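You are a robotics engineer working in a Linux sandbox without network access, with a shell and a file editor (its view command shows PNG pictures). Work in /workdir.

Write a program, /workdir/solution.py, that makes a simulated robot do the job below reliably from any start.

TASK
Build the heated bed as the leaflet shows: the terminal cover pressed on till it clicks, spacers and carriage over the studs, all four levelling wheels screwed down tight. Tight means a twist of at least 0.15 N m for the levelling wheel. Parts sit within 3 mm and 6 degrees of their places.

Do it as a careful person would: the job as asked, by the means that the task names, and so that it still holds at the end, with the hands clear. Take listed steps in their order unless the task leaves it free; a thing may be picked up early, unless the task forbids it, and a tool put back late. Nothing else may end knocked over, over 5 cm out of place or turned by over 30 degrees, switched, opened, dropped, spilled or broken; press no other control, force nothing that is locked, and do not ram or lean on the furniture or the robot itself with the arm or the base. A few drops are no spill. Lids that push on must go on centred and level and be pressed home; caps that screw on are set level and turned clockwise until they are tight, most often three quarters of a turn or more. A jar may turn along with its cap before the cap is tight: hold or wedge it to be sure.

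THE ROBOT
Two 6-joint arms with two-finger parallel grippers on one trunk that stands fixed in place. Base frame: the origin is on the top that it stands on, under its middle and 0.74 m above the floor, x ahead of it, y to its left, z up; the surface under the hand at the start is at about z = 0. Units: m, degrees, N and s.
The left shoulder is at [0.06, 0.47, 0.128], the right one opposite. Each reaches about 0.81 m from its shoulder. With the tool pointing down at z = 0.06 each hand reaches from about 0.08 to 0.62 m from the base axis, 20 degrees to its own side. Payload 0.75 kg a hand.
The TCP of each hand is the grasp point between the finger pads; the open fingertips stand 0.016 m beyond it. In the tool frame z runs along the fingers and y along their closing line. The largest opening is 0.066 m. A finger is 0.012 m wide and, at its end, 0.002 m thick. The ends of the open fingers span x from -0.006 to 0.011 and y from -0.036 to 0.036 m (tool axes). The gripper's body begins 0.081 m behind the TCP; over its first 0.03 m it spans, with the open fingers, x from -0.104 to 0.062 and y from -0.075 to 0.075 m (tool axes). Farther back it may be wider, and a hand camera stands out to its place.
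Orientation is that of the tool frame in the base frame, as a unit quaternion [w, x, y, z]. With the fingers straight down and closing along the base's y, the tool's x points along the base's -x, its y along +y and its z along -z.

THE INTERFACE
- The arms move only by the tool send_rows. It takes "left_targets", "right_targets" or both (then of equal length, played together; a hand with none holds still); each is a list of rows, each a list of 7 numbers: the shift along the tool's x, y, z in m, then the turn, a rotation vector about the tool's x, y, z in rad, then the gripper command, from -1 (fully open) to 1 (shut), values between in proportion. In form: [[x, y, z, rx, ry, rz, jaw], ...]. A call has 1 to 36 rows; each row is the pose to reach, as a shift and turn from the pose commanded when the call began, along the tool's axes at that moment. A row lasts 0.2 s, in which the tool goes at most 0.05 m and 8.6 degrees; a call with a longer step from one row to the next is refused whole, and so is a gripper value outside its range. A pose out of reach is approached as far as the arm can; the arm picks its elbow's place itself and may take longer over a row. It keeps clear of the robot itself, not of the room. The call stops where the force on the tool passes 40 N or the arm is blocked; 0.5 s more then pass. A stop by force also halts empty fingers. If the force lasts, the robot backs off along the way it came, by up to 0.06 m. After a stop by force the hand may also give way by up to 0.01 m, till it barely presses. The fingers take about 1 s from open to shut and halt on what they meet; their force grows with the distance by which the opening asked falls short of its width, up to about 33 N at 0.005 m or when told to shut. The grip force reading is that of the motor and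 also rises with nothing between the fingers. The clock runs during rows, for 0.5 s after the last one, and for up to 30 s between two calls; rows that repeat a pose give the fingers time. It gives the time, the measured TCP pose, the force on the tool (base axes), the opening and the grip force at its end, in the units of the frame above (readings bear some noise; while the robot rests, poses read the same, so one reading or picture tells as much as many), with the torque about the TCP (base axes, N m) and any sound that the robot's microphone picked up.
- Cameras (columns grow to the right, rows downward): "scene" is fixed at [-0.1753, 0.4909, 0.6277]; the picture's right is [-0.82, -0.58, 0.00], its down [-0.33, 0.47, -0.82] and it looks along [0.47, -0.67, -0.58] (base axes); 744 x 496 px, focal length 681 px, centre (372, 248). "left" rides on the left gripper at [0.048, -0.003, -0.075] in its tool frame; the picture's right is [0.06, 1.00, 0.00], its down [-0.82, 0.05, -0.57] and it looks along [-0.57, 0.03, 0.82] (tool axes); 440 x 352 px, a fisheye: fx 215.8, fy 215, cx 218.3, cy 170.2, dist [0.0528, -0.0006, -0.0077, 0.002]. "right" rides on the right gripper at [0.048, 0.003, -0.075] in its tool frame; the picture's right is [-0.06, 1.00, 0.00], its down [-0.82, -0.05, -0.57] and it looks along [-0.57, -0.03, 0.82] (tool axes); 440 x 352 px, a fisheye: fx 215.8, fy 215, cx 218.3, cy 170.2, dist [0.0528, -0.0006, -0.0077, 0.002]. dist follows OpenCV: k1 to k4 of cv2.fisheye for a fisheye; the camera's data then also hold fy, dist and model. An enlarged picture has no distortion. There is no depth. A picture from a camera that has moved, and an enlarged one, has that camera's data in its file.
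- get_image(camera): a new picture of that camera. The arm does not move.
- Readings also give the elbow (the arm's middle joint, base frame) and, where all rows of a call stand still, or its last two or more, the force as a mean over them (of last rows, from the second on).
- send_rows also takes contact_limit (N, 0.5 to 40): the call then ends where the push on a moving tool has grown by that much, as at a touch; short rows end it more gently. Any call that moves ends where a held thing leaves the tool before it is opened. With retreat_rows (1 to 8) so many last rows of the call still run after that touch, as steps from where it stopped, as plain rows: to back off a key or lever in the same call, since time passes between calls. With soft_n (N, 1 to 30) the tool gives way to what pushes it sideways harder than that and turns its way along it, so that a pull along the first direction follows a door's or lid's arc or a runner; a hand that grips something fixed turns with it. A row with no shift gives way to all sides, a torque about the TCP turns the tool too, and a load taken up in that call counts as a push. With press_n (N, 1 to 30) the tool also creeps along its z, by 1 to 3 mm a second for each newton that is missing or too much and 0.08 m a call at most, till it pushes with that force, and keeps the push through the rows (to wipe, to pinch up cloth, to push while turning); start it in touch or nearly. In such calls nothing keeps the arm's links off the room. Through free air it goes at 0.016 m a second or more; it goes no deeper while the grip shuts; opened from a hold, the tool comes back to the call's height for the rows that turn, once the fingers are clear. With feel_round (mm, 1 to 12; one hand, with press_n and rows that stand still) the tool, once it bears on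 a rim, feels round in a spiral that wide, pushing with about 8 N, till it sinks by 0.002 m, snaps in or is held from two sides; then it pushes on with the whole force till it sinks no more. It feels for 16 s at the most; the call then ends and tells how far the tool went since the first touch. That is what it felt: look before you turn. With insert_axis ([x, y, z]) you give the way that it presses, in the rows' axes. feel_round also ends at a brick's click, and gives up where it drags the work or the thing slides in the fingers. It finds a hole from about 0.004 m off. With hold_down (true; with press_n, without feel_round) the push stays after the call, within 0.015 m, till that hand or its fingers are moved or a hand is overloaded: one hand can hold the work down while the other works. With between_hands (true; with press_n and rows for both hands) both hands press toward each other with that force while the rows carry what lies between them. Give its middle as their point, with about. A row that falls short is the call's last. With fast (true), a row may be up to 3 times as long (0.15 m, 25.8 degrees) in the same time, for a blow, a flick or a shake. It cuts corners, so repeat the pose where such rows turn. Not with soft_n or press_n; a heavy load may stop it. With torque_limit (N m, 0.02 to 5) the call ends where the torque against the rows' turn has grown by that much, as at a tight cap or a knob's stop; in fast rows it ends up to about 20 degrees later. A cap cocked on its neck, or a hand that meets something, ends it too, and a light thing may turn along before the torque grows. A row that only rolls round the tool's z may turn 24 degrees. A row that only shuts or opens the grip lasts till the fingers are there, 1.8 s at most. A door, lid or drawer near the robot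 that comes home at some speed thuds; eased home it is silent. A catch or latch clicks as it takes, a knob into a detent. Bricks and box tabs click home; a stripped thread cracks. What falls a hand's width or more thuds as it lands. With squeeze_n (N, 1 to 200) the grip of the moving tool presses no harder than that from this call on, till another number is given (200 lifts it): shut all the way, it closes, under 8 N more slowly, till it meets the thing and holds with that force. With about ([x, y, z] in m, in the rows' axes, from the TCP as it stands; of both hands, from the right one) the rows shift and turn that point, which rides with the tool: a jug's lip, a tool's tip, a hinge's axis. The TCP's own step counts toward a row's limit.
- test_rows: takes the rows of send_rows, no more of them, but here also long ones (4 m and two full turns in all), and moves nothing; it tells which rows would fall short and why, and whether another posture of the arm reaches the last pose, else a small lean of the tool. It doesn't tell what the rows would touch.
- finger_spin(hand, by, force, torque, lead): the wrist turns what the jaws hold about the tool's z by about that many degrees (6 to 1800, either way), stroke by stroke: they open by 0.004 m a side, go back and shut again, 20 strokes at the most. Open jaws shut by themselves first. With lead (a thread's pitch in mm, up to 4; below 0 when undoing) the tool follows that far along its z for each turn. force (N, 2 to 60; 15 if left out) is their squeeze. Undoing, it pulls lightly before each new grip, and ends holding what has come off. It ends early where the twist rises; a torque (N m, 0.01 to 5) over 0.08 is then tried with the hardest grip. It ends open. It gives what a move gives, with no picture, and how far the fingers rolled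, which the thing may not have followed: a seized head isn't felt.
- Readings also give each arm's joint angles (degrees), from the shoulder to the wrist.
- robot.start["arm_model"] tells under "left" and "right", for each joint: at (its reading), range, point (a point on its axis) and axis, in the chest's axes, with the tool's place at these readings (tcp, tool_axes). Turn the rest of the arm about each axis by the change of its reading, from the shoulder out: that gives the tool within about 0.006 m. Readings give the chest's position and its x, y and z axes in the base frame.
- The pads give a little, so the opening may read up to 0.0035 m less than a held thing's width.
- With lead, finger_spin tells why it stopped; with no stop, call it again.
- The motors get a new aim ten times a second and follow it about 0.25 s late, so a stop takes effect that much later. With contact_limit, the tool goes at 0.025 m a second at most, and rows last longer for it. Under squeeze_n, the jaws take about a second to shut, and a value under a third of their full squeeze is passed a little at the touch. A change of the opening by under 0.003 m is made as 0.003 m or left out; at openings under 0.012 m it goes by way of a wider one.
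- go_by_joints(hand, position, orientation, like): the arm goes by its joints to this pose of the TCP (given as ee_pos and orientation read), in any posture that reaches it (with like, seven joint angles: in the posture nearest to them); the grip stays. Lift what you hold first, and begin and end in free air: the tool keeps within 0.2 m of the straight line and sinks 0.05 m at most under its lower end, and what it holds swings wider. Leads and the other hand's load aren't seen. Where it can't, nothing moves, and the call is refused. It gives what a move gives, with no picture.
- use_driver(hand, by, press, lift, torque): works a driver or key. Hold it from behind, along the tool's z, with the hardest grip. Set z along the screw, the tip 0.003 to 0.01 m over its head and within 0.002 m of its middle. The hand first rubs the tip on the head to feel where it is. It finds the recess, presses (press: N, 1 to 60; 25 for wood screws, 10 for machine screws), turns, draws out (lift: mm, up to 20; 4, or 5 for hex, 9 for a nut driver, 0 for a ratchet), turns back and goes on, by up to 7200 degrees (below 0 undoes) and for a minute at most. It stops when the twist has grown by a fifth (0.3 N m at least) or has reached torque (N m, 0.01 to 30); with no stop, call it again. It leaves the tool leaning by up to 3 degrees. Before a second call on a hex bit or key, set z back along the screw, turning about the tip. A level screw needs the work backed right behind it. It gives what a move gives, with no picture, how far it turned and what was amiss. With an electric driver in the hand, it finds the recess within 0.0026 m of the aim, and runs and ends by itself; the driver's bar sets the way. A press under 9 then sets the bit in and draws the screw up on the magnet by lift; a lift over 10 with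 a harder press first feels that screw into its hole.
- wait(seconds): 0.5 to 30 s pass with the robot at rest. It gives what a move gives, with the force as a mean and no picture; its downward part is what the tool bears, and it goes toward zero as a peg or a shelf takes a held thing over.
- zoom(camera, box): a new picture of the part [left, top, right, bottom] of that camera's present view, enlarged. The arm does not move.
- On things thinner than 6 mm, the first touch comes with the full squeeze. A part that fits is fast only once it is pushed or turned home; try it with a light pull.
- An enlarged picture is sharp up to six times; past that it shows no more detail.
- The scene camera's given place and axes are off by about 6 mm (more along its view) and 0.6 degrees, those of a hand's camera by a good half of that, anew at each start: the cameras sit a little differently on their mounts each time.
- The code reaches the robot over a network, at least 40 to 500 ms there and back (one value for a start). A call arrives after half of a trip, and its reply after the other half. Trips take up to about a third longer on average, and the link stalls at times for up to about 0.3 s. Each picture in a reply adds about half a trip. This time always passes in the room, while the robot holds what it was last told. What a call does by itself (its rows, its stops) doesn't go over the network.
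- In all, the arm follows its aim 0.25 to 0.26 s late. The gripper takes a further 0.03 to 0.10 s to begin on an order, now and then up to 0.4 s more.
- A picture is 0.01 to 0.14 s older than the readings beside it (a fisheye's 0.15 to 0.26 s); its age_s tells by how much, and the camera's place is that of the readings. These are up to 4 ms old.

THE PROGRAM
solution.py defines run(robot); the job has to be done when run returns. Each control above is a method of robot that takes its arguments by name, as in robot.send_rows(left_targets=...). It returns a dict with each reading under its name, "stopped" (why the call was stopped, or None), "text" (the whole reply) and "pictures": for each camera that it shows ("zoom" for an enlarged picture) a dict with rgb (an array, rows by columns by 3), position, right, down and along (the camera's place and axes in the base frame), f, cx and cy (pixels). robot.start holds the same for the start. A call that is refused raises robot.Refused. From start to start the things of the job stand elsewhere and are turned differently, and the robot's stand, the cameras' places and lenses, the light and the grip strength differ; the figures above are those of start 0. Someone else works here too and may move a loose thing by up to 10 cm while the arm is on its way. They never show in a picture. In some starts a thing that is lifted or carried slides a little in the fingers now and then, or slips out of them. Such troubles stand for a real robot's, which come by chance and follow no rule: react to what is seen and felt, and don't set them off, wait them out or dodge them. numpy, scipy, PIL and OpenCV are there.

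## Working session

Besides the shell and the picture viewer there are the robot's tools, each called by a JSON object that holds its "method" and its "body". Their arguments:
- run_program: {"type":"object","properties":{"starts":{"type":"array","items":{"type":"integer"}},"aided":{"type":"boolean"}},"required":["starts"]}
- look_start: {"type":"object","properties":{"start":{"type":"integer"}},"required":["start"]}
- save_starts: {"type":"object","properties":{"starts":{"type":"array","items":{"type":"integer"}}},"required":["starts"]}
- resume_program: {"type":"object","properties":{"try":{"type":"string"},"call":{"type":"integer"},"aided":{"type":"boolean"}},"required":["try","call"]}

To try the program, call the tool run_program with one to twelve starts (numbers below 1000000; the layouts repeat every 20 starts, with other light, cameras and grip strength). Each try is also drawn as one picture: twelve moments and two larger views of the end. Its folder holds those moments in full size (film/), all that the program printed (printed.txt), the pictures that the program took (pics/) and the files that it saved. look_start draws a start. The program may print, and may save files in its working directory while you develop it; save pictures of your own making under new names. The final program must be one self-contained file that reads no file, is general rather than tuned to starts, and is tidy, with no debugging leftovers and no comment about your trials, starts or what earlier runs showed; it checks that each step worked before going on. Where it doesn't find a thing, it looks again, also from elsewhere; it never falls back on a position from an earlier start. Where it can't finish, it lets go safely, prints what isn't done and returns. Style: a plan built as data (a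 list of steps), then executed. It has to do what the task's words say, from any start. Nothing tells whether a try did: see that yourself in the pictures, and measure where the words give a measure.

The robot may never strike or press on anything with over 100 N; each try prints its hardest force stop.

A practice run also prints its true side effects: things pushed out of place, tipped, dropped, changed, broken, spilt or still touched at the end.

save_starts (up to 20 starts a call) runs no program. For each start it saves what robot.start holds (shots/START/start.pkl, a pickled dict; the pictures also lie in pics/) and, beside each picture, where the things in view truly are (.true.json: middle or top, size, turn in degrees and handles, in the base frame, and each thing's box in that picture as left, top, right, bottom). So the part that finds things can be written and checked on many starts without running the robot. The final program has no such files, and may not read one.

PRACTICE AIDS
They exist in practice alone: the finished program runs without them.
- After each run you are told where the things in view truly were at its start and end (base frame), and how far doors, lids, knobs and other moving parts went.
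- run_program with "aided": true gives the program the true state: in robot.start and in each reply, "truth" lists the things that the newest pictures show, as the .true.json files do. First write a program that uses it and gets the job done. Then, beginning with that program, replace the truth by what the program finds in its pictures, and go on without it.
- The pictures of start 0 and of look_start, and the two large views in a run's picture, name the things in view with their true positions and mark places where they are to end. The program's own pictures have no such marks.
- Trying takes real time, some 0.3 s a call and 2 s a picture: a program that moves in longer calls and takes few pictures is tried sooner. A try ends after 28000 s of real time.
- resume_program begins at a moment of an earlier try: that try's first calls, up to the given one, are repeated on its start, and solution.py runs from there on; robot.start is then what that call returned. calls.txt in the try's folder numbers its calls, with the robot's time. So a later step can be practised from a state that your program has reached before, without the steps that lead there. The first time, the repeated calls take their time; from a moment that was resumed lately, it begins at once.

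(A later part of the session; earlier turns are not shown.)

View /tmp/all0.png

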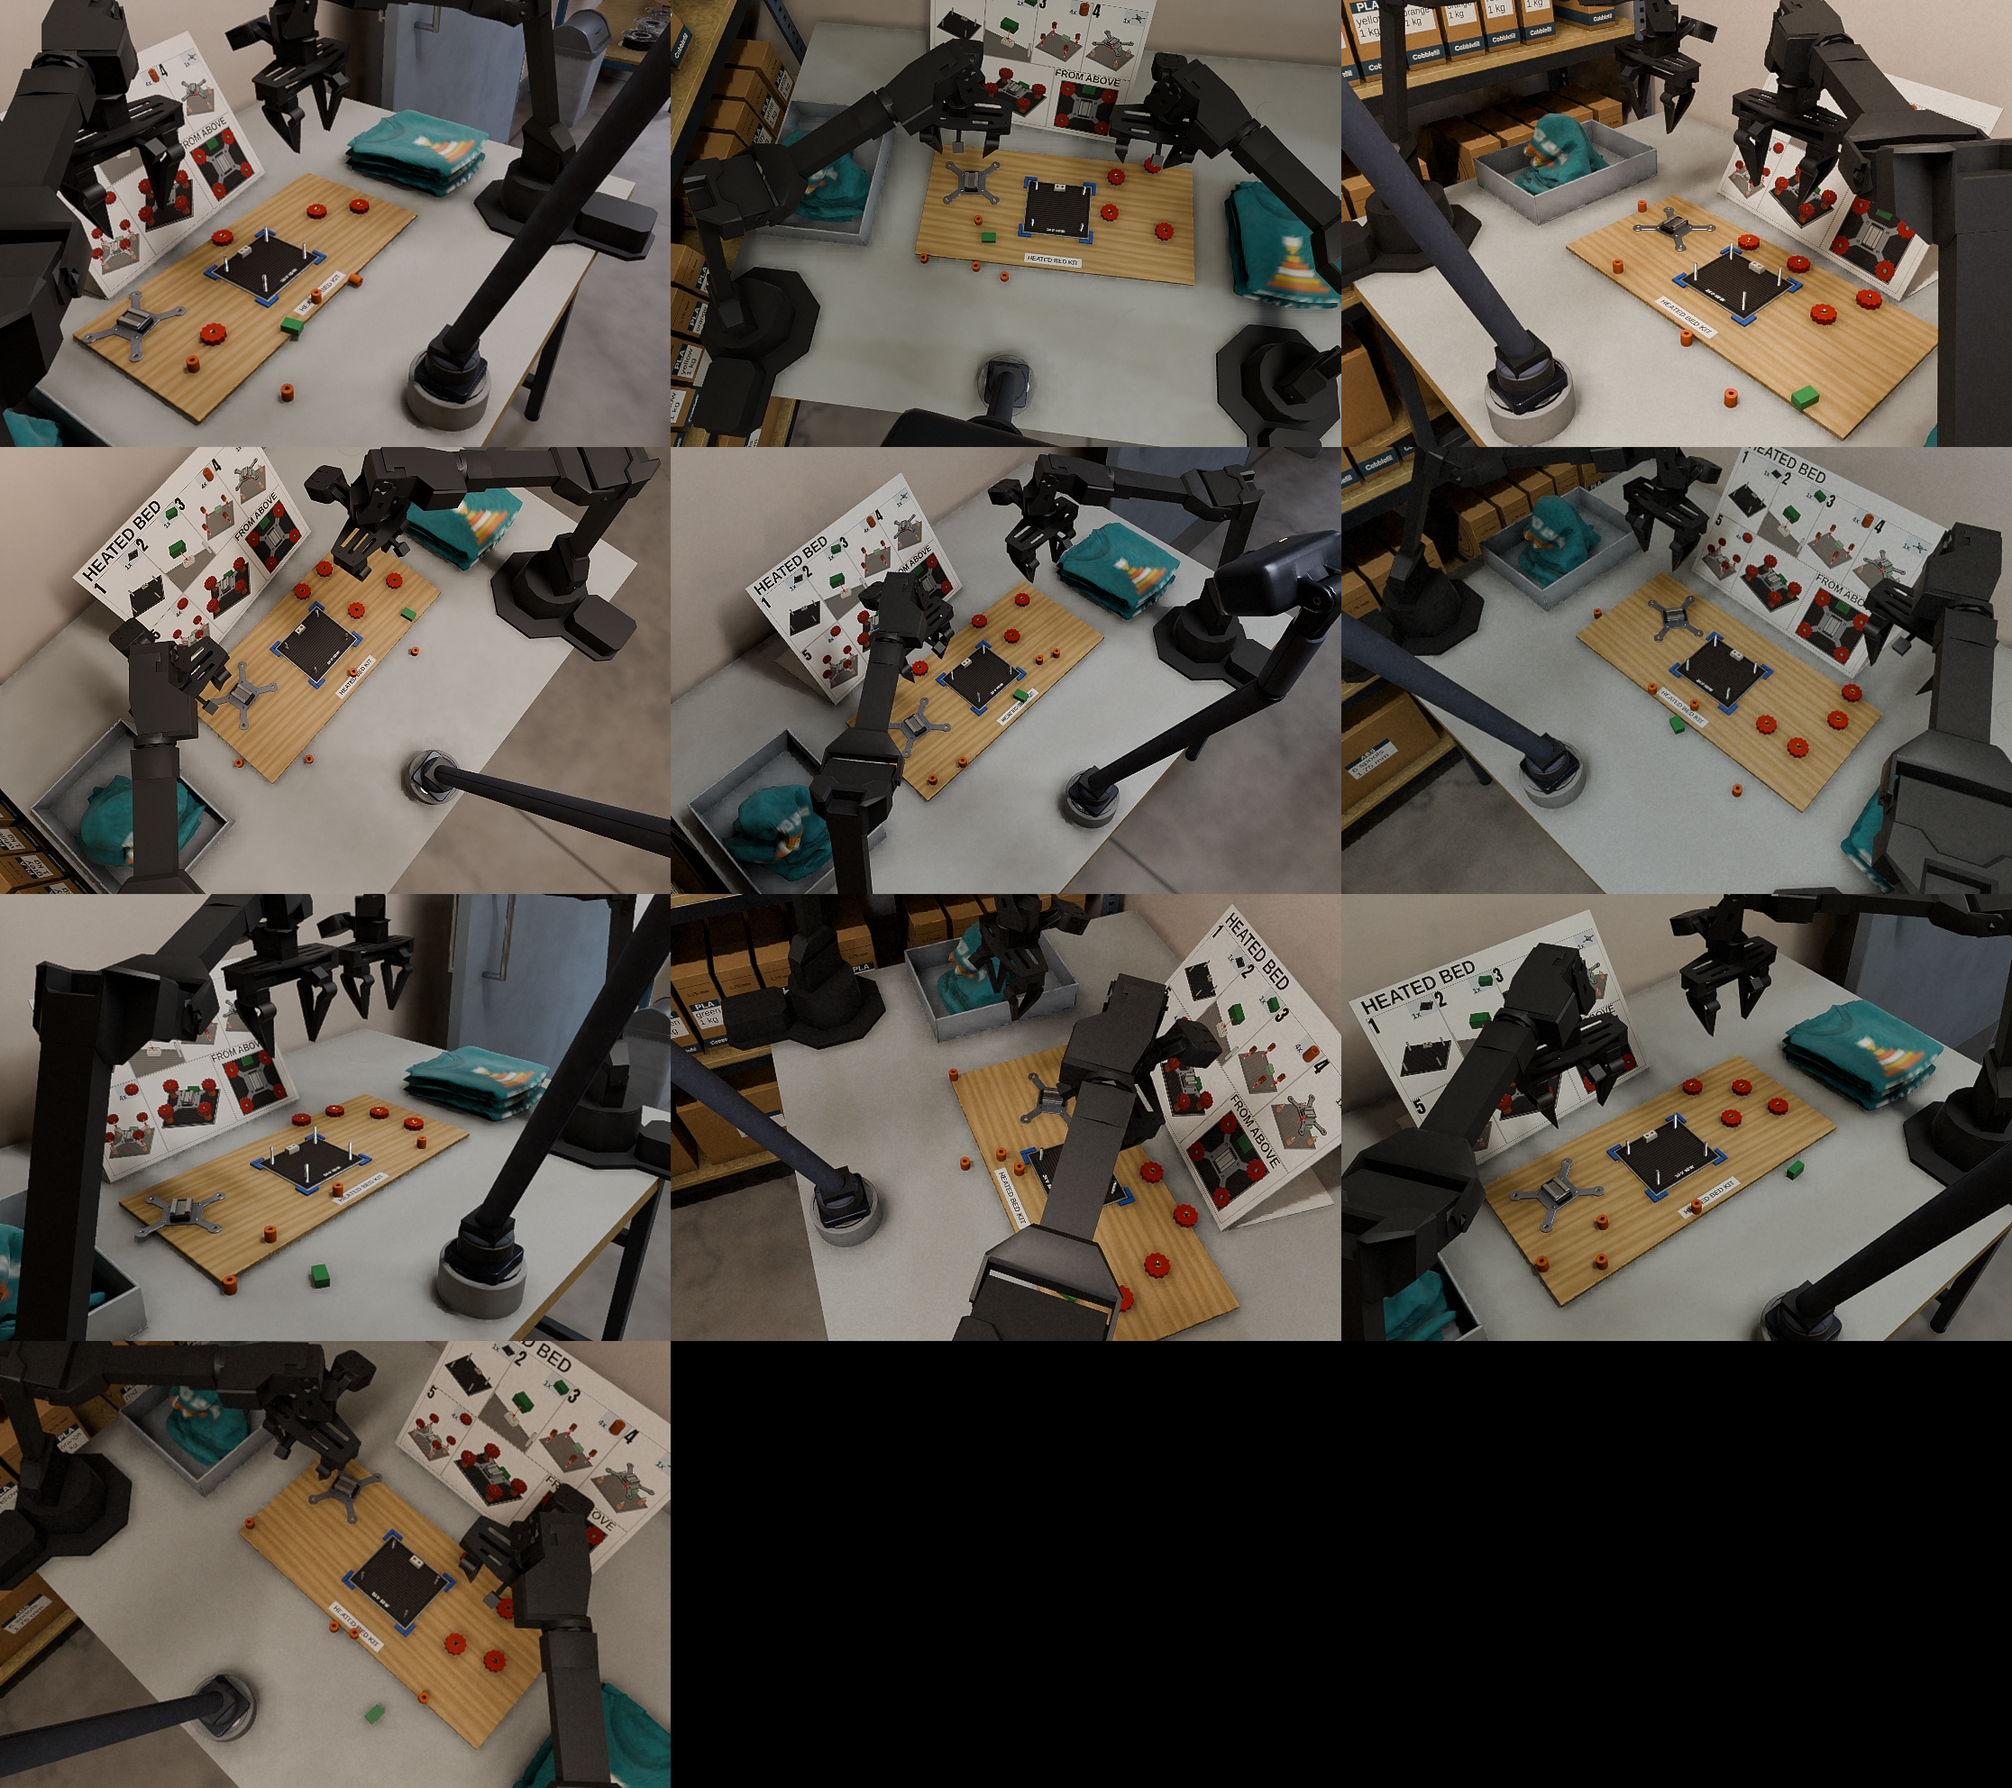

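```bash
cd /workdir; cat > solution.py <<'E'
import numpy as np, time, os, sys
from scipy.spatial.transform import Rotation as Rot
def q2R(q): return Rot.from_quat([q[1],q[2],q[3],q[0]]).as_matrix()
def run(robot):
    print(os.getcwd(), os.listdir('.'), sys.version, os.cpu_count())
    print([a for a in dir(robot) if not a.startswith('_')])
    print(robot.start.keys())
    r=robot.zoom(camera='scene', box=[80,10,330,260]); print(r['text'])
    print({k:v for k,v in r['pictures']['zoom'].items() if k!='rgb'}, r['pictures']['zoom']['rgb'].shape)
    r=robot.zoom(camera='scene', box=[200,150,420,350])
    r=robot.zoom(camera='right', box=[120,180,400,350]); 
    print({k:v for k,v in r['pictures']['zoom'].items() if k!='rgb'}, r['pictures']['zoom']['rgb'].shape)
    r=robot.zoom(camera='right', box=[180,40,330,180]); 
    print({k:v for k,v in r['pictures']['zoom'].items() if k!='rgb'}, r['pictures']['zoom']['rgb'].shape)
    r=robot.send_rows(right_targets=[[0,0,0.03*(i+1),0,0,0,-1] for i in range(4)])
    print(r['text']); print(r.keys(), r['pictures'].keys())
    r=robot.zoom(camera='right', box=[120,20,340,200]); 
    r=robot.get_image(camera='right'); print(r['text'], r.keys())
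E
```

```text
(no output)
```

{"method": "run_program", "body": {"starts": [3], "aided": true}}

```text
start 3: the program ran to its end; ended at 2 s after 7 calls; force stops 0; side effects: none; picture: runs/002_start3/film.png
truly, at the start (base frame, m): silicone spacer middle [0.301, 0.223, 0.009], turned 175.0 degrees; silicone spacer middle [0.25, -0.061, 0.019], turned -4.0 degrees; silicone spacer middle [0.203, 0.128, 0.009], turned 62.0 degrees; silicone spacer middle [0.184, -0.183, 0.009], turned 31.0 degrees; bed carriage middle [0.39, 0.12, 0.019], turned -84.0 degrees; terminal cover middle [0.245, -0.237, 0.017], turned -173.0 degrees; levelling wheel middle [0.335, -0.172, 0.016], turned 56.0 degrees; levelling wheel middle [0.318, -0.28, 0.016], turned -67.0 degrees; levelling wheel middle [0.452, -0.202, 0.016], turned -81.0 degrees; levelling wheel middle [0.452, -0.13, 0.016], turned -33.0 degrees; heated bed middle [0.35, -0.06, 0.027], turned -90.0 degrees; bed kit board middle [0.35, -0.06, 0.008], turned -90.0 degrees; teal t-shirt middle [0.365, 0.423, 0.039], its own corners (two of the hem, then the upper outer ends) [[0.361, 0.343, 0.006], [0.342, 0.419, 0.005], [0.464, 0.44, 0.005], [0.292, 0.363, 0.007]], the middle of its top edge [0.418, 0.514, 0.005], 17% lying open; washing tub middle [0.375, 0.415, 0.03], turned 0.0 degrees; heated bed leaflet middle [0.617, -0.04, 0.133], turned -84.0 degrees; folded teal t-shirt middle [0.322, -0.5, 0.052], turned -90.0 degrees
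truly, at the end (base frame, m): silicone spacer middle [0.301, 0.223, 0.009], turned 175.0 degrees; silicone spacer middle [0.25, -0.061, 0.019], turned -4.0 degrees; silicone spacer middle [0.203, 0.128, 0.009], turned 62.0 degrees; silicone spacer middle [0.184, -0.183, 0.009], turned 31.0 degrees; bed carriage middle [0.39, 0.12, 0.019], turned -84.0 degrees; terminal cover middle [0.245, -0.237, 0.017], turned -173.0 degrees; levelling wheel middle [0.335, -0.172, 0.016], turned 56.0 degrees; levelling wheel middle [0.318, -0.28, 0.016], turned -67.0 degrees; levelling wheel middle [0.452, -0.202, 0.016], turned -81.0 degrees; levelling wheel middle [0.452, -0.13, 0.016], turned -33.0 degrees; heated bed middle [0.35, -0.06, 0.027], turned -90.0 degrees; bed kit board middle [0.35, -0.06, 0.008], turned -90.0 degrees; teal t-shirt middle [0.365, 0.423, 0.039], its own corners (two of the hem, then the upper outer ends) [[0.361, 0.343, 0.006], [0.342, 0.419, 0.005], [0.464, 0.44, 0.005], [0.292, 0.363, 0.007]], the middle of its top edge [0.418, 0.514, 0.005], 17% lying open; washing tub middle [0.375, 0.415, 0.03], turned 0.0 degrees; heated bed leaflet middle [0.617, -0.04, 0.133], turned -84.0 degrees; folded teal t-shirt middle [0.322, -0.5, 0.052], turned -90.0 degrees
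eys(['stopped', 'text', 'clock', 'left_ee_pos', 'left_orientation', 'left_wrist_force', 'left_torque', 'left_finger_gap', 'left_gripper_force', 'left_joint angles', 'left_elbow', 'right_ee_pos', 'right_orientation', 'right_wrist_force', 'right_torque', 'right_finger_gap', 'right_gripper_force', 'right_joint angles', 'right_elbow', 'chest position', 'chest axes', 'truth', 'pictures', 'arm_model'])
1.98 times; it has an f, cx and cy of its own
{'position': array([0.0891, 0.1818, 0.9461]), 'right': array([-0.7576, -0.6528,  0.    ]), 'down': array([-0.6216,  0.7214, -0.3051]), 'along': array([ 0.1992, -0.2311, -0.9523]), 'f': 1041.6, 'cx': 703.3, 'cy': 472.2, 'age_s': 0.129} (496, 744, 3)
{'position': array([ 0.2652, -0.1607,  0.3379]), 'right': array([ 0.0534,  0.9984, -0.0186]), 'down': array([ 0.8266, -0.0337,  0.5618]), 'along': array([ 0.5602, -0.0455, -0.8271]), 'f': 159.0, 'cx': 98.8, 'cy': 98.8, 'age_s': 0.19} (440, 440, 3)
{'position': array([ 0.2651, -0.1609,  0.338 ]), 'right': array([ 0.0534,  0.9983, -0.0199]), 'down': array([ 0.827 , -0.0331,  0.5613]), 'along': array([ 0.5597, -0.0465, -0.8274]), 'f': 527.1, 'cx': 105.2, 'cy': 402.4, 'age_s': 0.18} (440, 440, 3)
clock: 1.8
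left_ee_pos: [0.3727, 0.1866, 0.2157]
left_orientation: [-0.009, 0.002, 1.0, 0.007]
left_wrist_force: [0.0, 0.6, 0.2]
left_torque: [0.07, 0.01, 0.02]
left_finger_gap: 0.0661
left_gripper_force: 0.0
left_joint angles: [42.1, 13.3, 0.0, 75.0, 0.1, 93.0, 41.8]
left_elbow: [0.1541, 0.385, 0.4059]
right_ee_pos: [0.3119, -0.1648, 0.1491]
right_orientation: [-0.004, -0.003, 1.0, -0.004]
right_wrist_force: [0.9, 0.8, 2.9]
right_torque: [0.05, 0.04, -0.03]
right_finger_gap: 0.0661
right_gripper_force: 0.0
right_joint angles: [50.5, 9.0, 0.0, 93.8, 0.1, 78.0, 50.0]
right_elbow: [0.1269, -0.3891, 0.4152]
right joints allow a turn about the tool's z of: [120.0, -220.0]
chest position: [0.0001, -0.0002, 0.128]
chest axes: [[1.0, 0.0, 0.0], [0.0, 1.0, 0.0], [0.0, 0.0, 1.0]]
dict_keys(['stopped', 'text', 'clock', 'left_ee_pos', 'left_orientation', 'left_wrist_force', 'left_torque', 'left_finger_gap', 'left_gripper_force', 'left_joint angles', 'left_elbow', 'right_ee_pos', 'right_orientation', 'right_wrist_force', 'right_torque', 'right_finger_gap', 'right_gripper_force', 'right_joint angles', 'right_elbow', "right joints allow a turn about the tool's z of", 'chest position', 'chest axes', 'truth', 'pictures']) dict_keys([])
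taken dict_keys(['stopped', 'text', 'taken', 'truth', 'pictures'])
```

```bash
cd /workdir; ls -R runs; cat runs/002_start3/printed.txt | head -30; cat runs/002_start3/calls.txt
```

```text
runs:
002_start3

runs/002_start3:
calls.txt
film
film.png
pics
printed.txt
solution.py

runs/002_start3/film:
00_0s.png
01_0s.png
02_0s.png
03_0s.png
04_0s.png
05_0s.png
06_2s.png
07_2s.png
08_2s.png
09_2s.png
10_2s.png
11_2s.png

runs/002_start3/pics:
000_left.json
000_left.png
000_right.json
000_right.png
000_scene.json
000_scene.png
001_zoom.json
001_zoom.png
002_zoom.json
002_zoom.png
003_zoom.json
003_zoom.png
004_zoom.json
004_zoom.png
006_zoom.json
006_zoom.png
007_right.json
007_right.png
/workdir/runs/002_start3 ['.link', 'solution.py', 'printed.txt', 'pics'] 3.13.15 (main, Aug  5 2026, 12:25:43) [GCC 15.3.0] 2
['Refused', 'start']
dict_keys(['stopped', 'text', 'clock', 'left_ee_pos', 'left_orientation', 'left_wrist_force', 'left_torque', 'left_finger_gap', 'left_gripper_force', 'left_joint angles', 'left_elbow', 'right_ee_pos', 'right_orientation', 'right_wrist_force', 'right_torque', 'right_finger_gap', 'right_gripper_force', 'right_joint angles', 'right_elbow', 'chest position', 'chest axes', 'truth', 'pictures', 'arm_model'])
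1.98 times; it has an f, cx and cy of its own
{'position': array([0.0891, 0.1818, 0.9461]), 'right': array([-0.7576, -0.6528,  0.    ]), 'down': array([-0.6216,  0.7214, -0.3051]), 'along': array([ 0.1992, -0.2311, -0.9523]), 'f': 1041.6, 'cx': 703.3, 'cy': 472.2, 'age_s': 0.129} (496, 744, 3)
{'position': array([ 0.2652, -0.1607,  0.3379]), 'right': array([ 0.0534,  0.9984, -0.0186]), 'down': array([ 0.8266, -0.0337,  0.5618]), 'along': array([ 0.5602, -0.0455, -0.8271]), 'f': 159.0, 'cx': 98.8, 'cy': 98.8, 'age_s': 0.19} (440, 440, 3)
{'position': array([ 0.2651, -0.1609,  0.338 ]), 'right': array([ 0.0534,  0.9983, -0.0199]), 'down': array([ 0.827 , -0.0331,  0.5613]), 'along': array([ 0.5597, -0.0465, -0.8274]), 'f': 527.1, 'cx': 105.2, 'cy': 402.4, 'age_s': 0.18} (440, 440, 3)
clock: 1.8
left_ee_pos: [0.3727, 0.1866, 0.2157]
left_orientation: [-0.009, 0.002, 1.0, 0.007]
left_wrist_force: [0.0, 0.6, 0.2]
left_torque: [0.07, 0.01, 0.02]
left_finger_gap: 0.0661
left_gripper_force: 0.0
left_joint angles: [42.1, 13.3, 0.0, 75.0, 0.1, 93.0, 41.8]
left_elbow: [0.1541, 0.385, 0.4059]
right_ee_pos: [0.3119, -0.1648, 0.1491]
right_orientation: [-0.004, -0.003, 1.0, -0.004]
right_wrist_force: [0.9, 0.8, 2.9]
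right_torque: [0.05, 0.04, -0.03]
right_finger_gap: 0.0661
right_gripper_force: 0.0
right_joint angles: [50.5, 9.0, 0.0, 93.8, 0.1, 78.0, 50.0]
right_elbow: [0.1269, -0.3891, 0.4152]
right joints allow a turn about the tool's z of: [120.0, -220.0]
chest position: [0.0001, -0.0002, 0.128]
chest axes: [[1.0, 0.0, 0.0], [0.0, 1.0, 0.0], [0.0, 0.0, 1.0]]
dict_keys(['stopped', 'text', 'clock', 'left_ee_pos', 'left_orientation', 'left_wrist_force', 'left_torque', 'left_finger_gap', 'left_gripper_force', 'left_joint angles', 'left_elbow', 'right_ee_pos', 'right_orientation', 'right_wrist_force', 'right_torque', 'right_finger_gap', 'right_gripper_force', 'right_joint angles', 'right_elbow', "right joints allow a turn about the tool's z of", 'chest position', 'chest axes', 'truth', 'pictures']) dict_keys([])
taken dict_keys(['stopped', 'text', 'taken', 'truth', 'pictures'])
1 0.1 s zoom
2 0.2 s zoom
3 0.3 s zoom
4 0.4 s zoom
5 1.8 s send_rows
6 1.8 s zoom
7 1.9 s get_image
```

View /workdir/runs/002_start3/film.png

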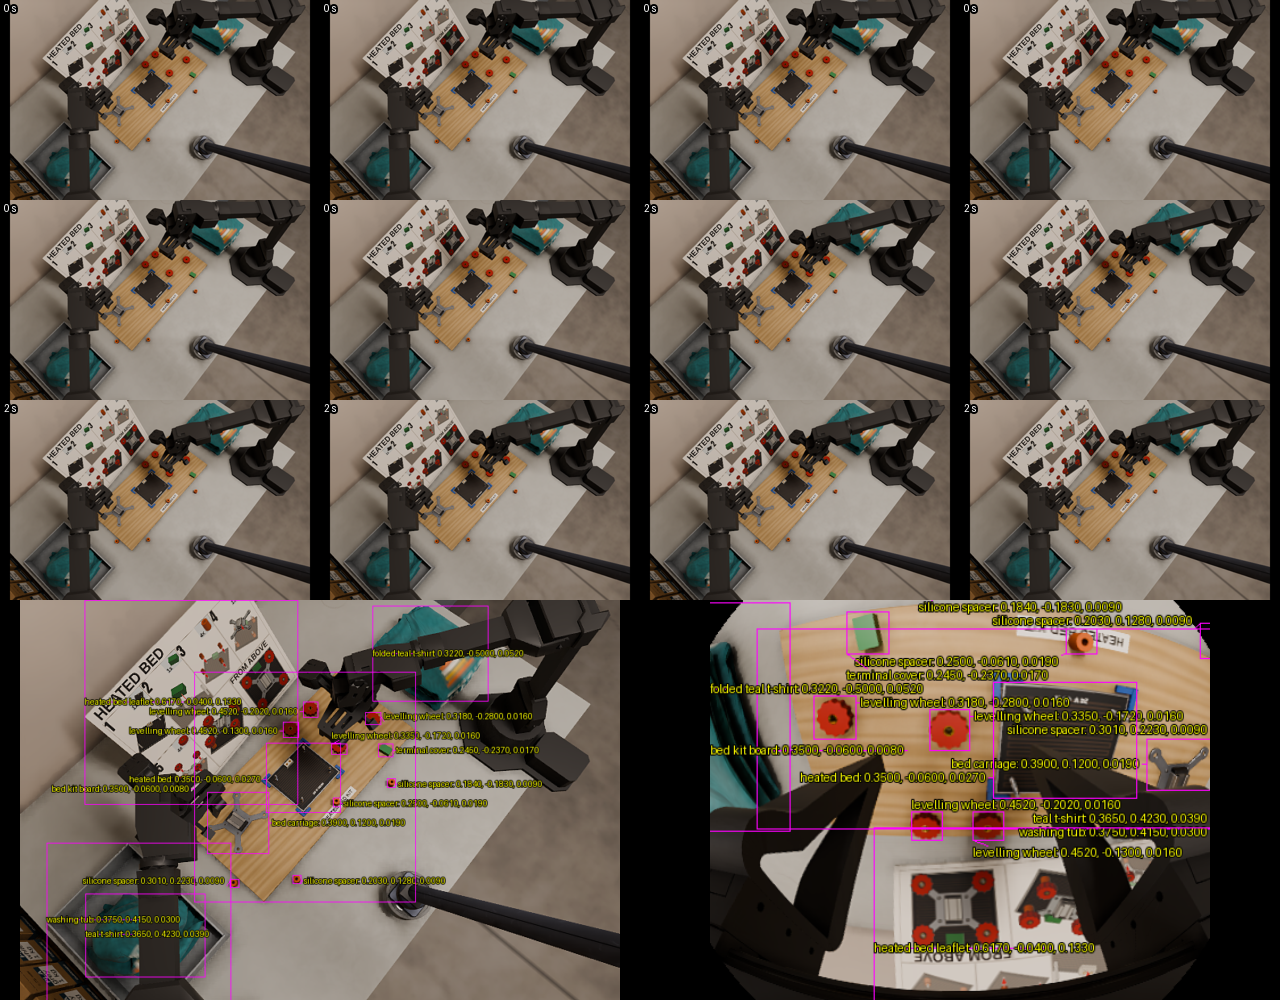

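```bash
cd /workdir/runs/002_start3/pics; python3 -c "
from PIL import Image
W=Image.new('RGB',(1488,496+440))
W.paste(Image.open('001_zoom.png'),(0,0));W.paste(Image.open('002_zoom.png'),(744,0))
for i,n in enumerate(['003','004','006']): W.paste(Image.open(n+'_zoom.png'),(440*i,496))
W.save('/tmp/a.png')"; cat 00[3467]*.json
```

```text
{"position": [0.2652, -0.1607, 0.3379], "right": [0.0534, 0.9984, -0.0186], "down": [0.8266, -0.0337, 0.5618], "along": [0.5602, -0.0455, -0.8271], "f": 159.0, "cx": 98.8, "cy": 98.8, "age_s": 0.19}{"position": [0.2651, -0.1609, 0.338], "right": [0.0534, 0.9983, -0.0199], "down": [0.827, -0.0331, 0.5613], "along": [0.5597, -0.0465, -0.8274], "f": 527.1, "cx": 105.2, "cy": 402.4, "age_s": 0.18}{"position": [0.2642, -0.1615, 0.2238], "right": [0.0526, 0.9985, -0.0091], "down": [0.8218, -0.0382, 0.5684], "along": [0.5673, -0.0374, -0.8227], "f": 335.8, "cx": 191.6, "cy": 347.8, "age_s": 0.2}{"position": [0.2641, -0.1616, 0.2233], "right": [0.0526, 0.9985, -0.0091], "down": [0.8218, -0.0382, 0.5684], "along": [0.5673, -0.0374, -0.8227], "f": 215.8, "cx": 218.3, "cy": 170.2, "fy": 215.0, "dist": [0.0528, -0.0006, -0.0077, 0.002], "model": "fisheye", "age_s": 0.199}
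```

View /tmp/a.png

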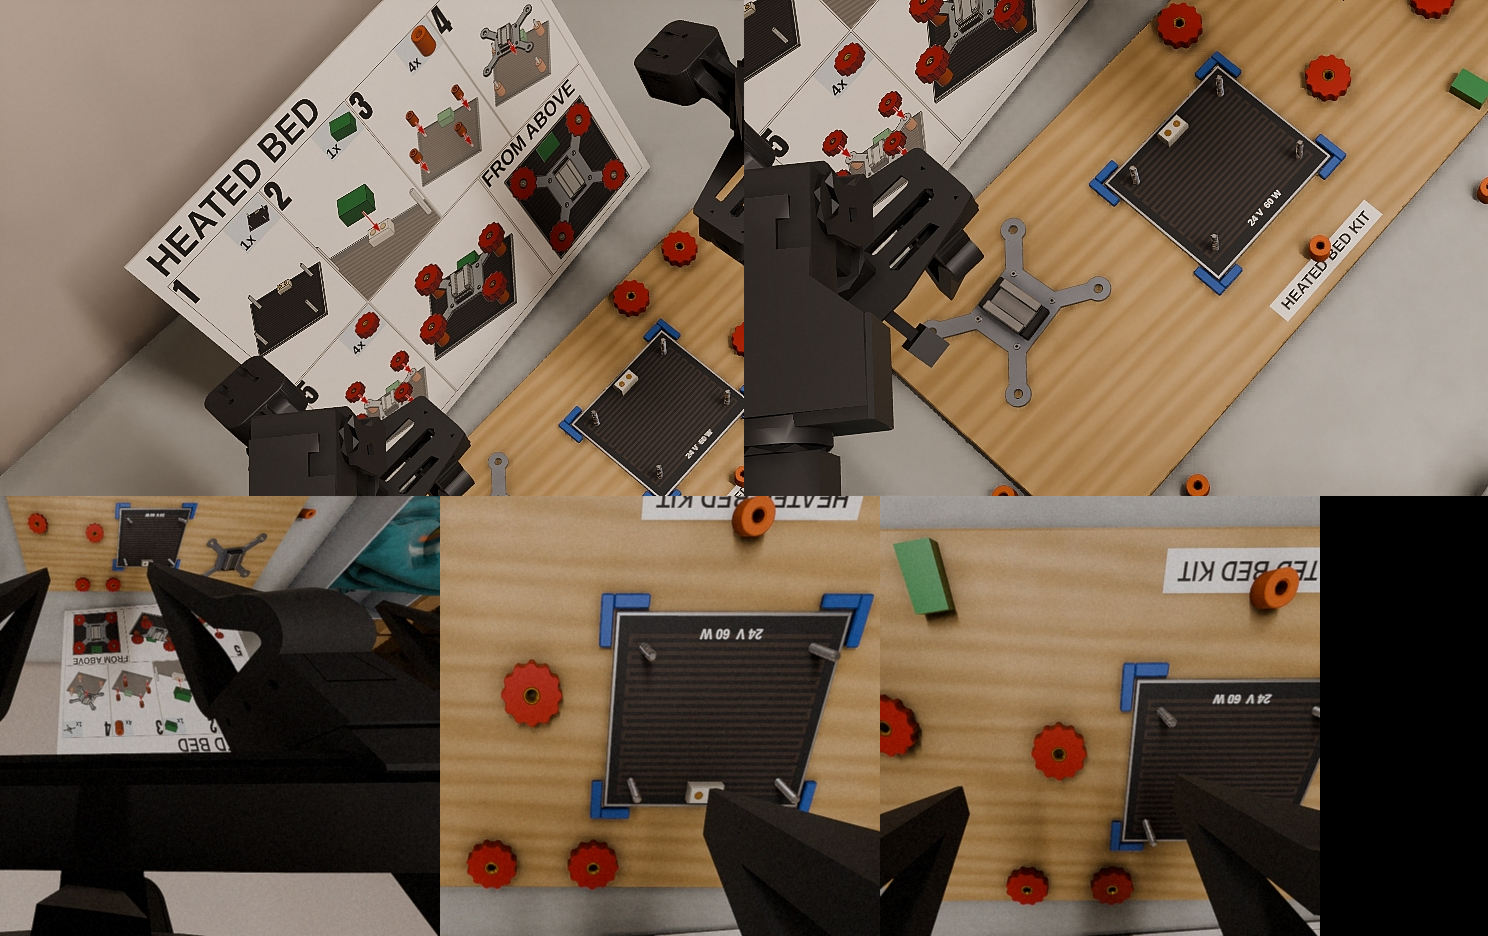

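```bash
mkdir -p /workdir/dev; cd /workdir; cat > dev/lib0.py <<'E'
import numpy as np, time, os, sys, json, pickle, cv2
from scipy.spatial.transform import Rotation as Rot
np.set_printoptions(precision=4, suppress=True, linewidth=200)
def q2R(q): return Rot.from_quat([q[1],q[2],q[3],q[0]]).as_matrix()
DOWN=np.diag([-1.,1,-1])
def Rz(a): return Rot.from_euler('z',a,degrees=True).as_matrix()
def Ry(a): return Rot.from_euler('y',a,degrees=True).as_matrix()
def Rx(a): return Rot.from_euler('x',a,degrees=True).as_matrix()
class Bot:
    def __init__(s,robot):
        s.r=robot; s.last=robot.start; s.jaw={'left':-1,'right':-1}; s.log=[]; s.n=0
        s.cmd={h:s.pose(h) for h in ('left','right')}
    def pose(s,h): return np.array(s.last[h+'_ee_pos']), q2R(s.last[h+'_orientation'])
    def call(s,name,**kw):
        r=getattr(s.r,name)(**kw); s.n+=1
        if 'clock' in r and 'left_ee_pos' in r: s.last=r
        s.log.append((s.n,name,kw,{k:v for k,v in r.items() if k!='pictures'},{h:s.cmd[h] for h in s.cmd}))
        return r
    def go(s,h,p,R=None,jaw=None,step=0.03,hold=0,**kw):
        p0,R0=s.cmd[h]
        if R is None: R=R0
        if jaw is not None: s.jaw[h]=jaw
        d=R0.T@(np.array(p)-p0); w=Rot.from_matrix(R0.T@R).as_rotvec()
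        n=int(max(1,np.ceil(np.linalg.norm(d)/step),np.ceil(np.linalg.norm(w)/0.14)))
        rows=[list(d*(i+1)/n)+list(w*(i+1)/n)+[s.jaw[h]] for i in range(n)]
        rows+= [rows[-1]]*hold
        s.cmd[h]=(np.array(p,float),R)
        return s.call('send_rows',**{h+'_targets':rows},**kw)
    def zoom_dir(s,h,uv,half):
        return s.call('zoom',camera=h,box=[int(uv[0]-half),int(uv[1]-half),int(uv[0]+half),int(uv[1]+half)])
    def save(s): pickle.dump(s.log,open('log.pkl','wb'))
E
cat > solution.py <<'E'
import sys; sys.path.insert(0,'/workdir/dev')
from lib0 import *
def run(robot):
    b=Bot(robot)
    try:
        h='right'
        b.go('left',[0.3,0.25,0.25],DOWN)
        P=np.array([0.33,-0.06,0.10])
        b.go(h,P,DOWN)
        def show(t):
            p,R=b.pose(h); c,Rc=b.cmd[h]
            print(t,'cmd',(c-P)*1e3,'meas',(p-P)*1e3,'rot',np.degrees(Rot.from_matrix(R@Rc.T).as_rotvec()).round(2),'F',b.last[h+'_wrist_force'],b.last[h+'_joint angles'])
        show('a')
        b.call('wait',seconds=1); show('w'); b.call('wait',seconds=3); show('w')
        for ax in range(3):
            for k in [1,2,3,4,5,6,7,8,7,6,5,4,3,2,1,0,-1,-2,-3,-4,-3,-2,-1,0]:
                d=np.zeros(3); d[ax]=k*1e-3
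                b.go(h,P+d); show('xyz'[ax])
        b.call('get_image',camera=h)
        b.zoom_dir(h,(220,110),100)
        b.zoom_dir(h,(220,170),50)
        b.go(h,[0.39,-0.06,0.08]); b.call('get_image',camera=h); b.zoom_dir(h,(220,110),50)
        b.go(h,[0.39,-0.06,0.12]); b.go(h,[0.30,-0.10,0.10]); 
        b.go('left',[0.40,0.12,0.09]); b.call('get_image',camera='left'); b.zoom_dir('left',(220,100),100)
        b.go('left',[0.25,0.03,0.10]); b.go('left',[0.21,0.024,0.05]); b.call('get_image',camera='left'); b.zoom_dir('left',(220,130),50)
        b.go('left',[0.21,0.024,0.10]); b.go('left',[0.21,0.024,0.10],Rz(-90)@DOWN); b.go('left',[0.21,0.024,0.05]); b.zoom_dir('left',(220,130),50)
        print(b.last['text'])
    finally: b.save()
E
```

```text
(no output)
```

{"method": "run_program", "body": {"starts": [19]}}

```text
start 19: the program ran to its end; ended at 82 s after 95 calls; force stops 0; side effects: none; picture: runs/003_start19/film.png
truly, at the start (base frame, m): silicone spacer middle [0.289, 0.225, 0.009], turned -3.0 degrees; silicone spacer middle [0.269, 0.048, 0.019], turned 162.0 degrees; silicone spacer middle [0.217, 0.086, 0.009], turned 95.0 degrees; silicone spacer middle [0.29, 0.083, 0.019], turned -10.0 degrees; bed carriage middle [0.401, 0.153, 0.019], turned 72.0 degrees; terminal cover middle [0.209, 0.024, 0.009], turned -79.0 degrees; levelling wheel middle [0.443, -0.054, 0.016], turned 81.0 degrees; levelling wheel middle [0.318, -0.28, 0.016], turned -67.0 degrees; levelling wheel middle [0.466, -0.281, 0.016], turned -127.0 degrees; levelling wheel middle [0.379, -0.254, 0.016], turned -4.0 degrees; heated bed middle [0.35, -0.06, 0.027], turned -90.0 degrees; bed kit board middle [0.35, -0.06, 0.008],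 turned -90.0 degrees; teal t-shirt middle [0.365, 0.423, 0.039], its own corners (two of the hem, then the upper outer ends) [[0.361, 0.343, 0.006], [0.342, 0.419, 0.005], [0.464, 0.44, 0.005], [0.292, 0.363, 0.007]], the middle of its top edge [0.418, 0.514, 0.005], 17% lying open; washing tub middle [0.375, 0.415, 0.03], turned 0.0 degrees; heated bed leaflet middle [0.65, -0.1, 0.133], turned -90.0 degrees; folded teal t-shirt middle [0.322, -0.5, 0.052], turned -90.0 degrees
truly, at the end (base frame, m): silicone spacer middle [0.269, 0.048, 0.019], turned 162.0 degrees; silicone spacer middle [0.217, 0.086, 0.009], turned 95.0 degrees; silicone spacer middle [0.29, 0.083, 0.019], turned -10.0 degrees; bed carriage middle [0.401, 0.153, 0.019], turned 72.0 degrees; terminal cover middle [0.209, 0.024, 0.009], turned -79.0 degrees; levelling wheel middle [0.443, -0.054, 0.016], turned 81.0 degrees; levelling wheel middle [0.318, -0.28, 0.016], turned -67.0 degrees; levelling wheel middle [0.466, -0.281, 0.016], turned -127.0 degrees; levelling wheel middle [0.379, -0.254, 0.016], turned -4.0 degrees; heated bed middle [0.35, -0.06, 0.027], turned -90.0 degrees; bed kit board middle [0.35, -0.06, 0.008], turned -90.0 degrees; heated bed leaflet middle [0.65, -0.1, 0.133], turned -90.0 degrees; washing tub middle [0.375, 0.415, 0.03], turned 0.0 degrees; teal t-shirt middle [0.365, 0.423, 0.039], its own corners (two of the hem, then the upper outer ends) [[0.361, 0.343, 0.006], [0.342, 0.419, 0.005], [0.464, 0.44, 0.005], [0.292, 0.363, 0.007]], the middle of its top edge [0.418, 0.514, 0.005], 17% lying open; folded teal t-shirt middle [0.322, -0.5, 0.052], turned -90.0 degrees; folded teal t-shirt middle [0.324, -0.498, 0.01], turned -91.0 degrees
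meas [-0.1 -0.2  1.3] rot [-0.57  0.34  0.23] F [0.2, 0.6, -0.6] [56.7, 29.4, 0.0, 72.0, 0.0, 79.4, 56.4]
z cmd [0. 0. 4.] meas [0.3 0.2 1.4] rot [-0.46  0.23  0.23] F [2.1, 3.6, -0.2] [56.7, 29.4, 0.0, 72.0, 0.0, 79.1, 56.4]
z cmd [0. 0. 3.] meas [0.4 0.4 1.4] rot [-0.34  0.23  0.23] F [0.1, 0.9, -0.4] [56.7, 29.4, 0.0, 72.0, 0.0, 79.1, 56.4]
z cmd [0. 0. 2.] meas [0.8 1.2 1.4] rot [-0.23  0.11  0.23] F [2.5, 4.2, 0.8] [56.7, 29.4, 0.0, 72.0, 0.0, 78.8, 56.4]
z cmd [0. 0. 1.] meas [1.1 1.6 1.3] rot [-0.11  0.    0.23] F [3.2, 4.2, 1.6] [56.7, 29.4, 0.0, 72.1, 0.0, 78.7, 56.4]
z cmd [0. 0. 0.] meas [1.  1.7 0.1] rot [-0.11  0.    0.23] F [3.5, 3.7, 0.8] [56.7, 29.4, 0.0, 72.3, 0.0, 78.4, 56.4]
z cmd [ 0.  0. -1.] meas [1.1 1.9 0. ] rot [ 0.   -0.11  0.23] F [1.5, 1.9, 1.8] [56.7, 29.4, 0.0, 72.3, 0.0, 78.3, 56.4]
z cmd [ 0.  0. -2.] meas [ 0.9  1.5 -1. ] rot [ 0.   -0.11  0.23] F [1.7, 2.8, 1.0] [56.7, 29.4, 0.0, 72.5, 0.0, 78.1, 56.4]
z cmd [ 0.  0. -3.] meas [ 1.   1.6 -1.2] rot [ 0.11 -0.11  0.23] F [1.4, 1.1, 1.0] [56.7, 29.4, 0.0, 72.5, 0.0, 78.0, 56.4]
z cmd [ 0.  0. -4.] meas [ 1.   1.6 -1.3] rot [ 0.11 -0.11  0.23] F [0.1, 2.1, 1.9] [56.7, 29.4, 0.0, 72.6, 0.0, 78.0, 56.4]
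z cmd [ 0.  0. -3.] meas [ 0.9  1.6 -1.4] rot [ 0.11 -0.11  0.23] F [0.7, 0.8, 0.3] [56.7, 29.4, 0.0, 72.6, 0.0, 78.0, 56.4]
z cmd [ 0.  0. -2.] meas [ 0.7  1.2 -1.5] rot [0.   0.   0.23] F [-0.9, -2.1, 0.3] [56.7, 29.4, 0.0, 72.6, 0.0, 78.1, 56.4]
z cmd [ 0.  0. -1.] meas [ 0.6  1.  -1.6] rot [-0.11  0.    0.23] F [0.0, 0.7, -0.1] [56.7, 29.4, 0.0, 72.6, 0.0, 78.2, 56.4]
z cmd [0. 0. 0.] meas [ 0.4  0.7 -1.6] rot [-0.23  0.11  0.23] F [0.1, 0.5, -0.9] [56.7, 29.4, 0.0, 72.6, 0.0, 78.3, 56.4]
clock: 82.2
left_ee_pos: [0.2762, 0.0602, 0.0484]
left_orientation: [-0.005, 0.486, 0.874, 0.02]
left_wrist_force: [0.2, 0.1, 2.3]
left_torque: [0.05, 0.0, 0.04]
left_finger_gap: 0.066
left_gripper_force: 0.1
left_joint angles: [62.8, 28.0, 0.0, 85.0, -1.6, 68.8, 5.3]
left_elbow: [0.1482, 0.298, 0.3651]
right_ee_pos: [0.3141, -0.1232, 0.0932]
right_orientation: [-0.008, 0.011, 1.0, -0.028]
right_wrist_force: [-1.1, -2.4, -0.9]
right_torque: [-0.14, -0.01, 0.04]
right_finger_gap: 0.066
right_gripper_force: 0.1
right_joint angles: [54.3, 19.7, 0.0, 89.4, -1.1, 74.1, 55.8]
right_elbow: [0.1521, -0.3431, 0.3901]
left joints allow a turn about the tool's z of: [180.0, -170.0]
chest position: [-0.0001, 0.0001, 0.1281]
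chest axes: [[1.0, 0.0, 0.0], [0.0, 1.0, 0.0], [0.0, 0.0, 1.0]]
stops so far: 1
```

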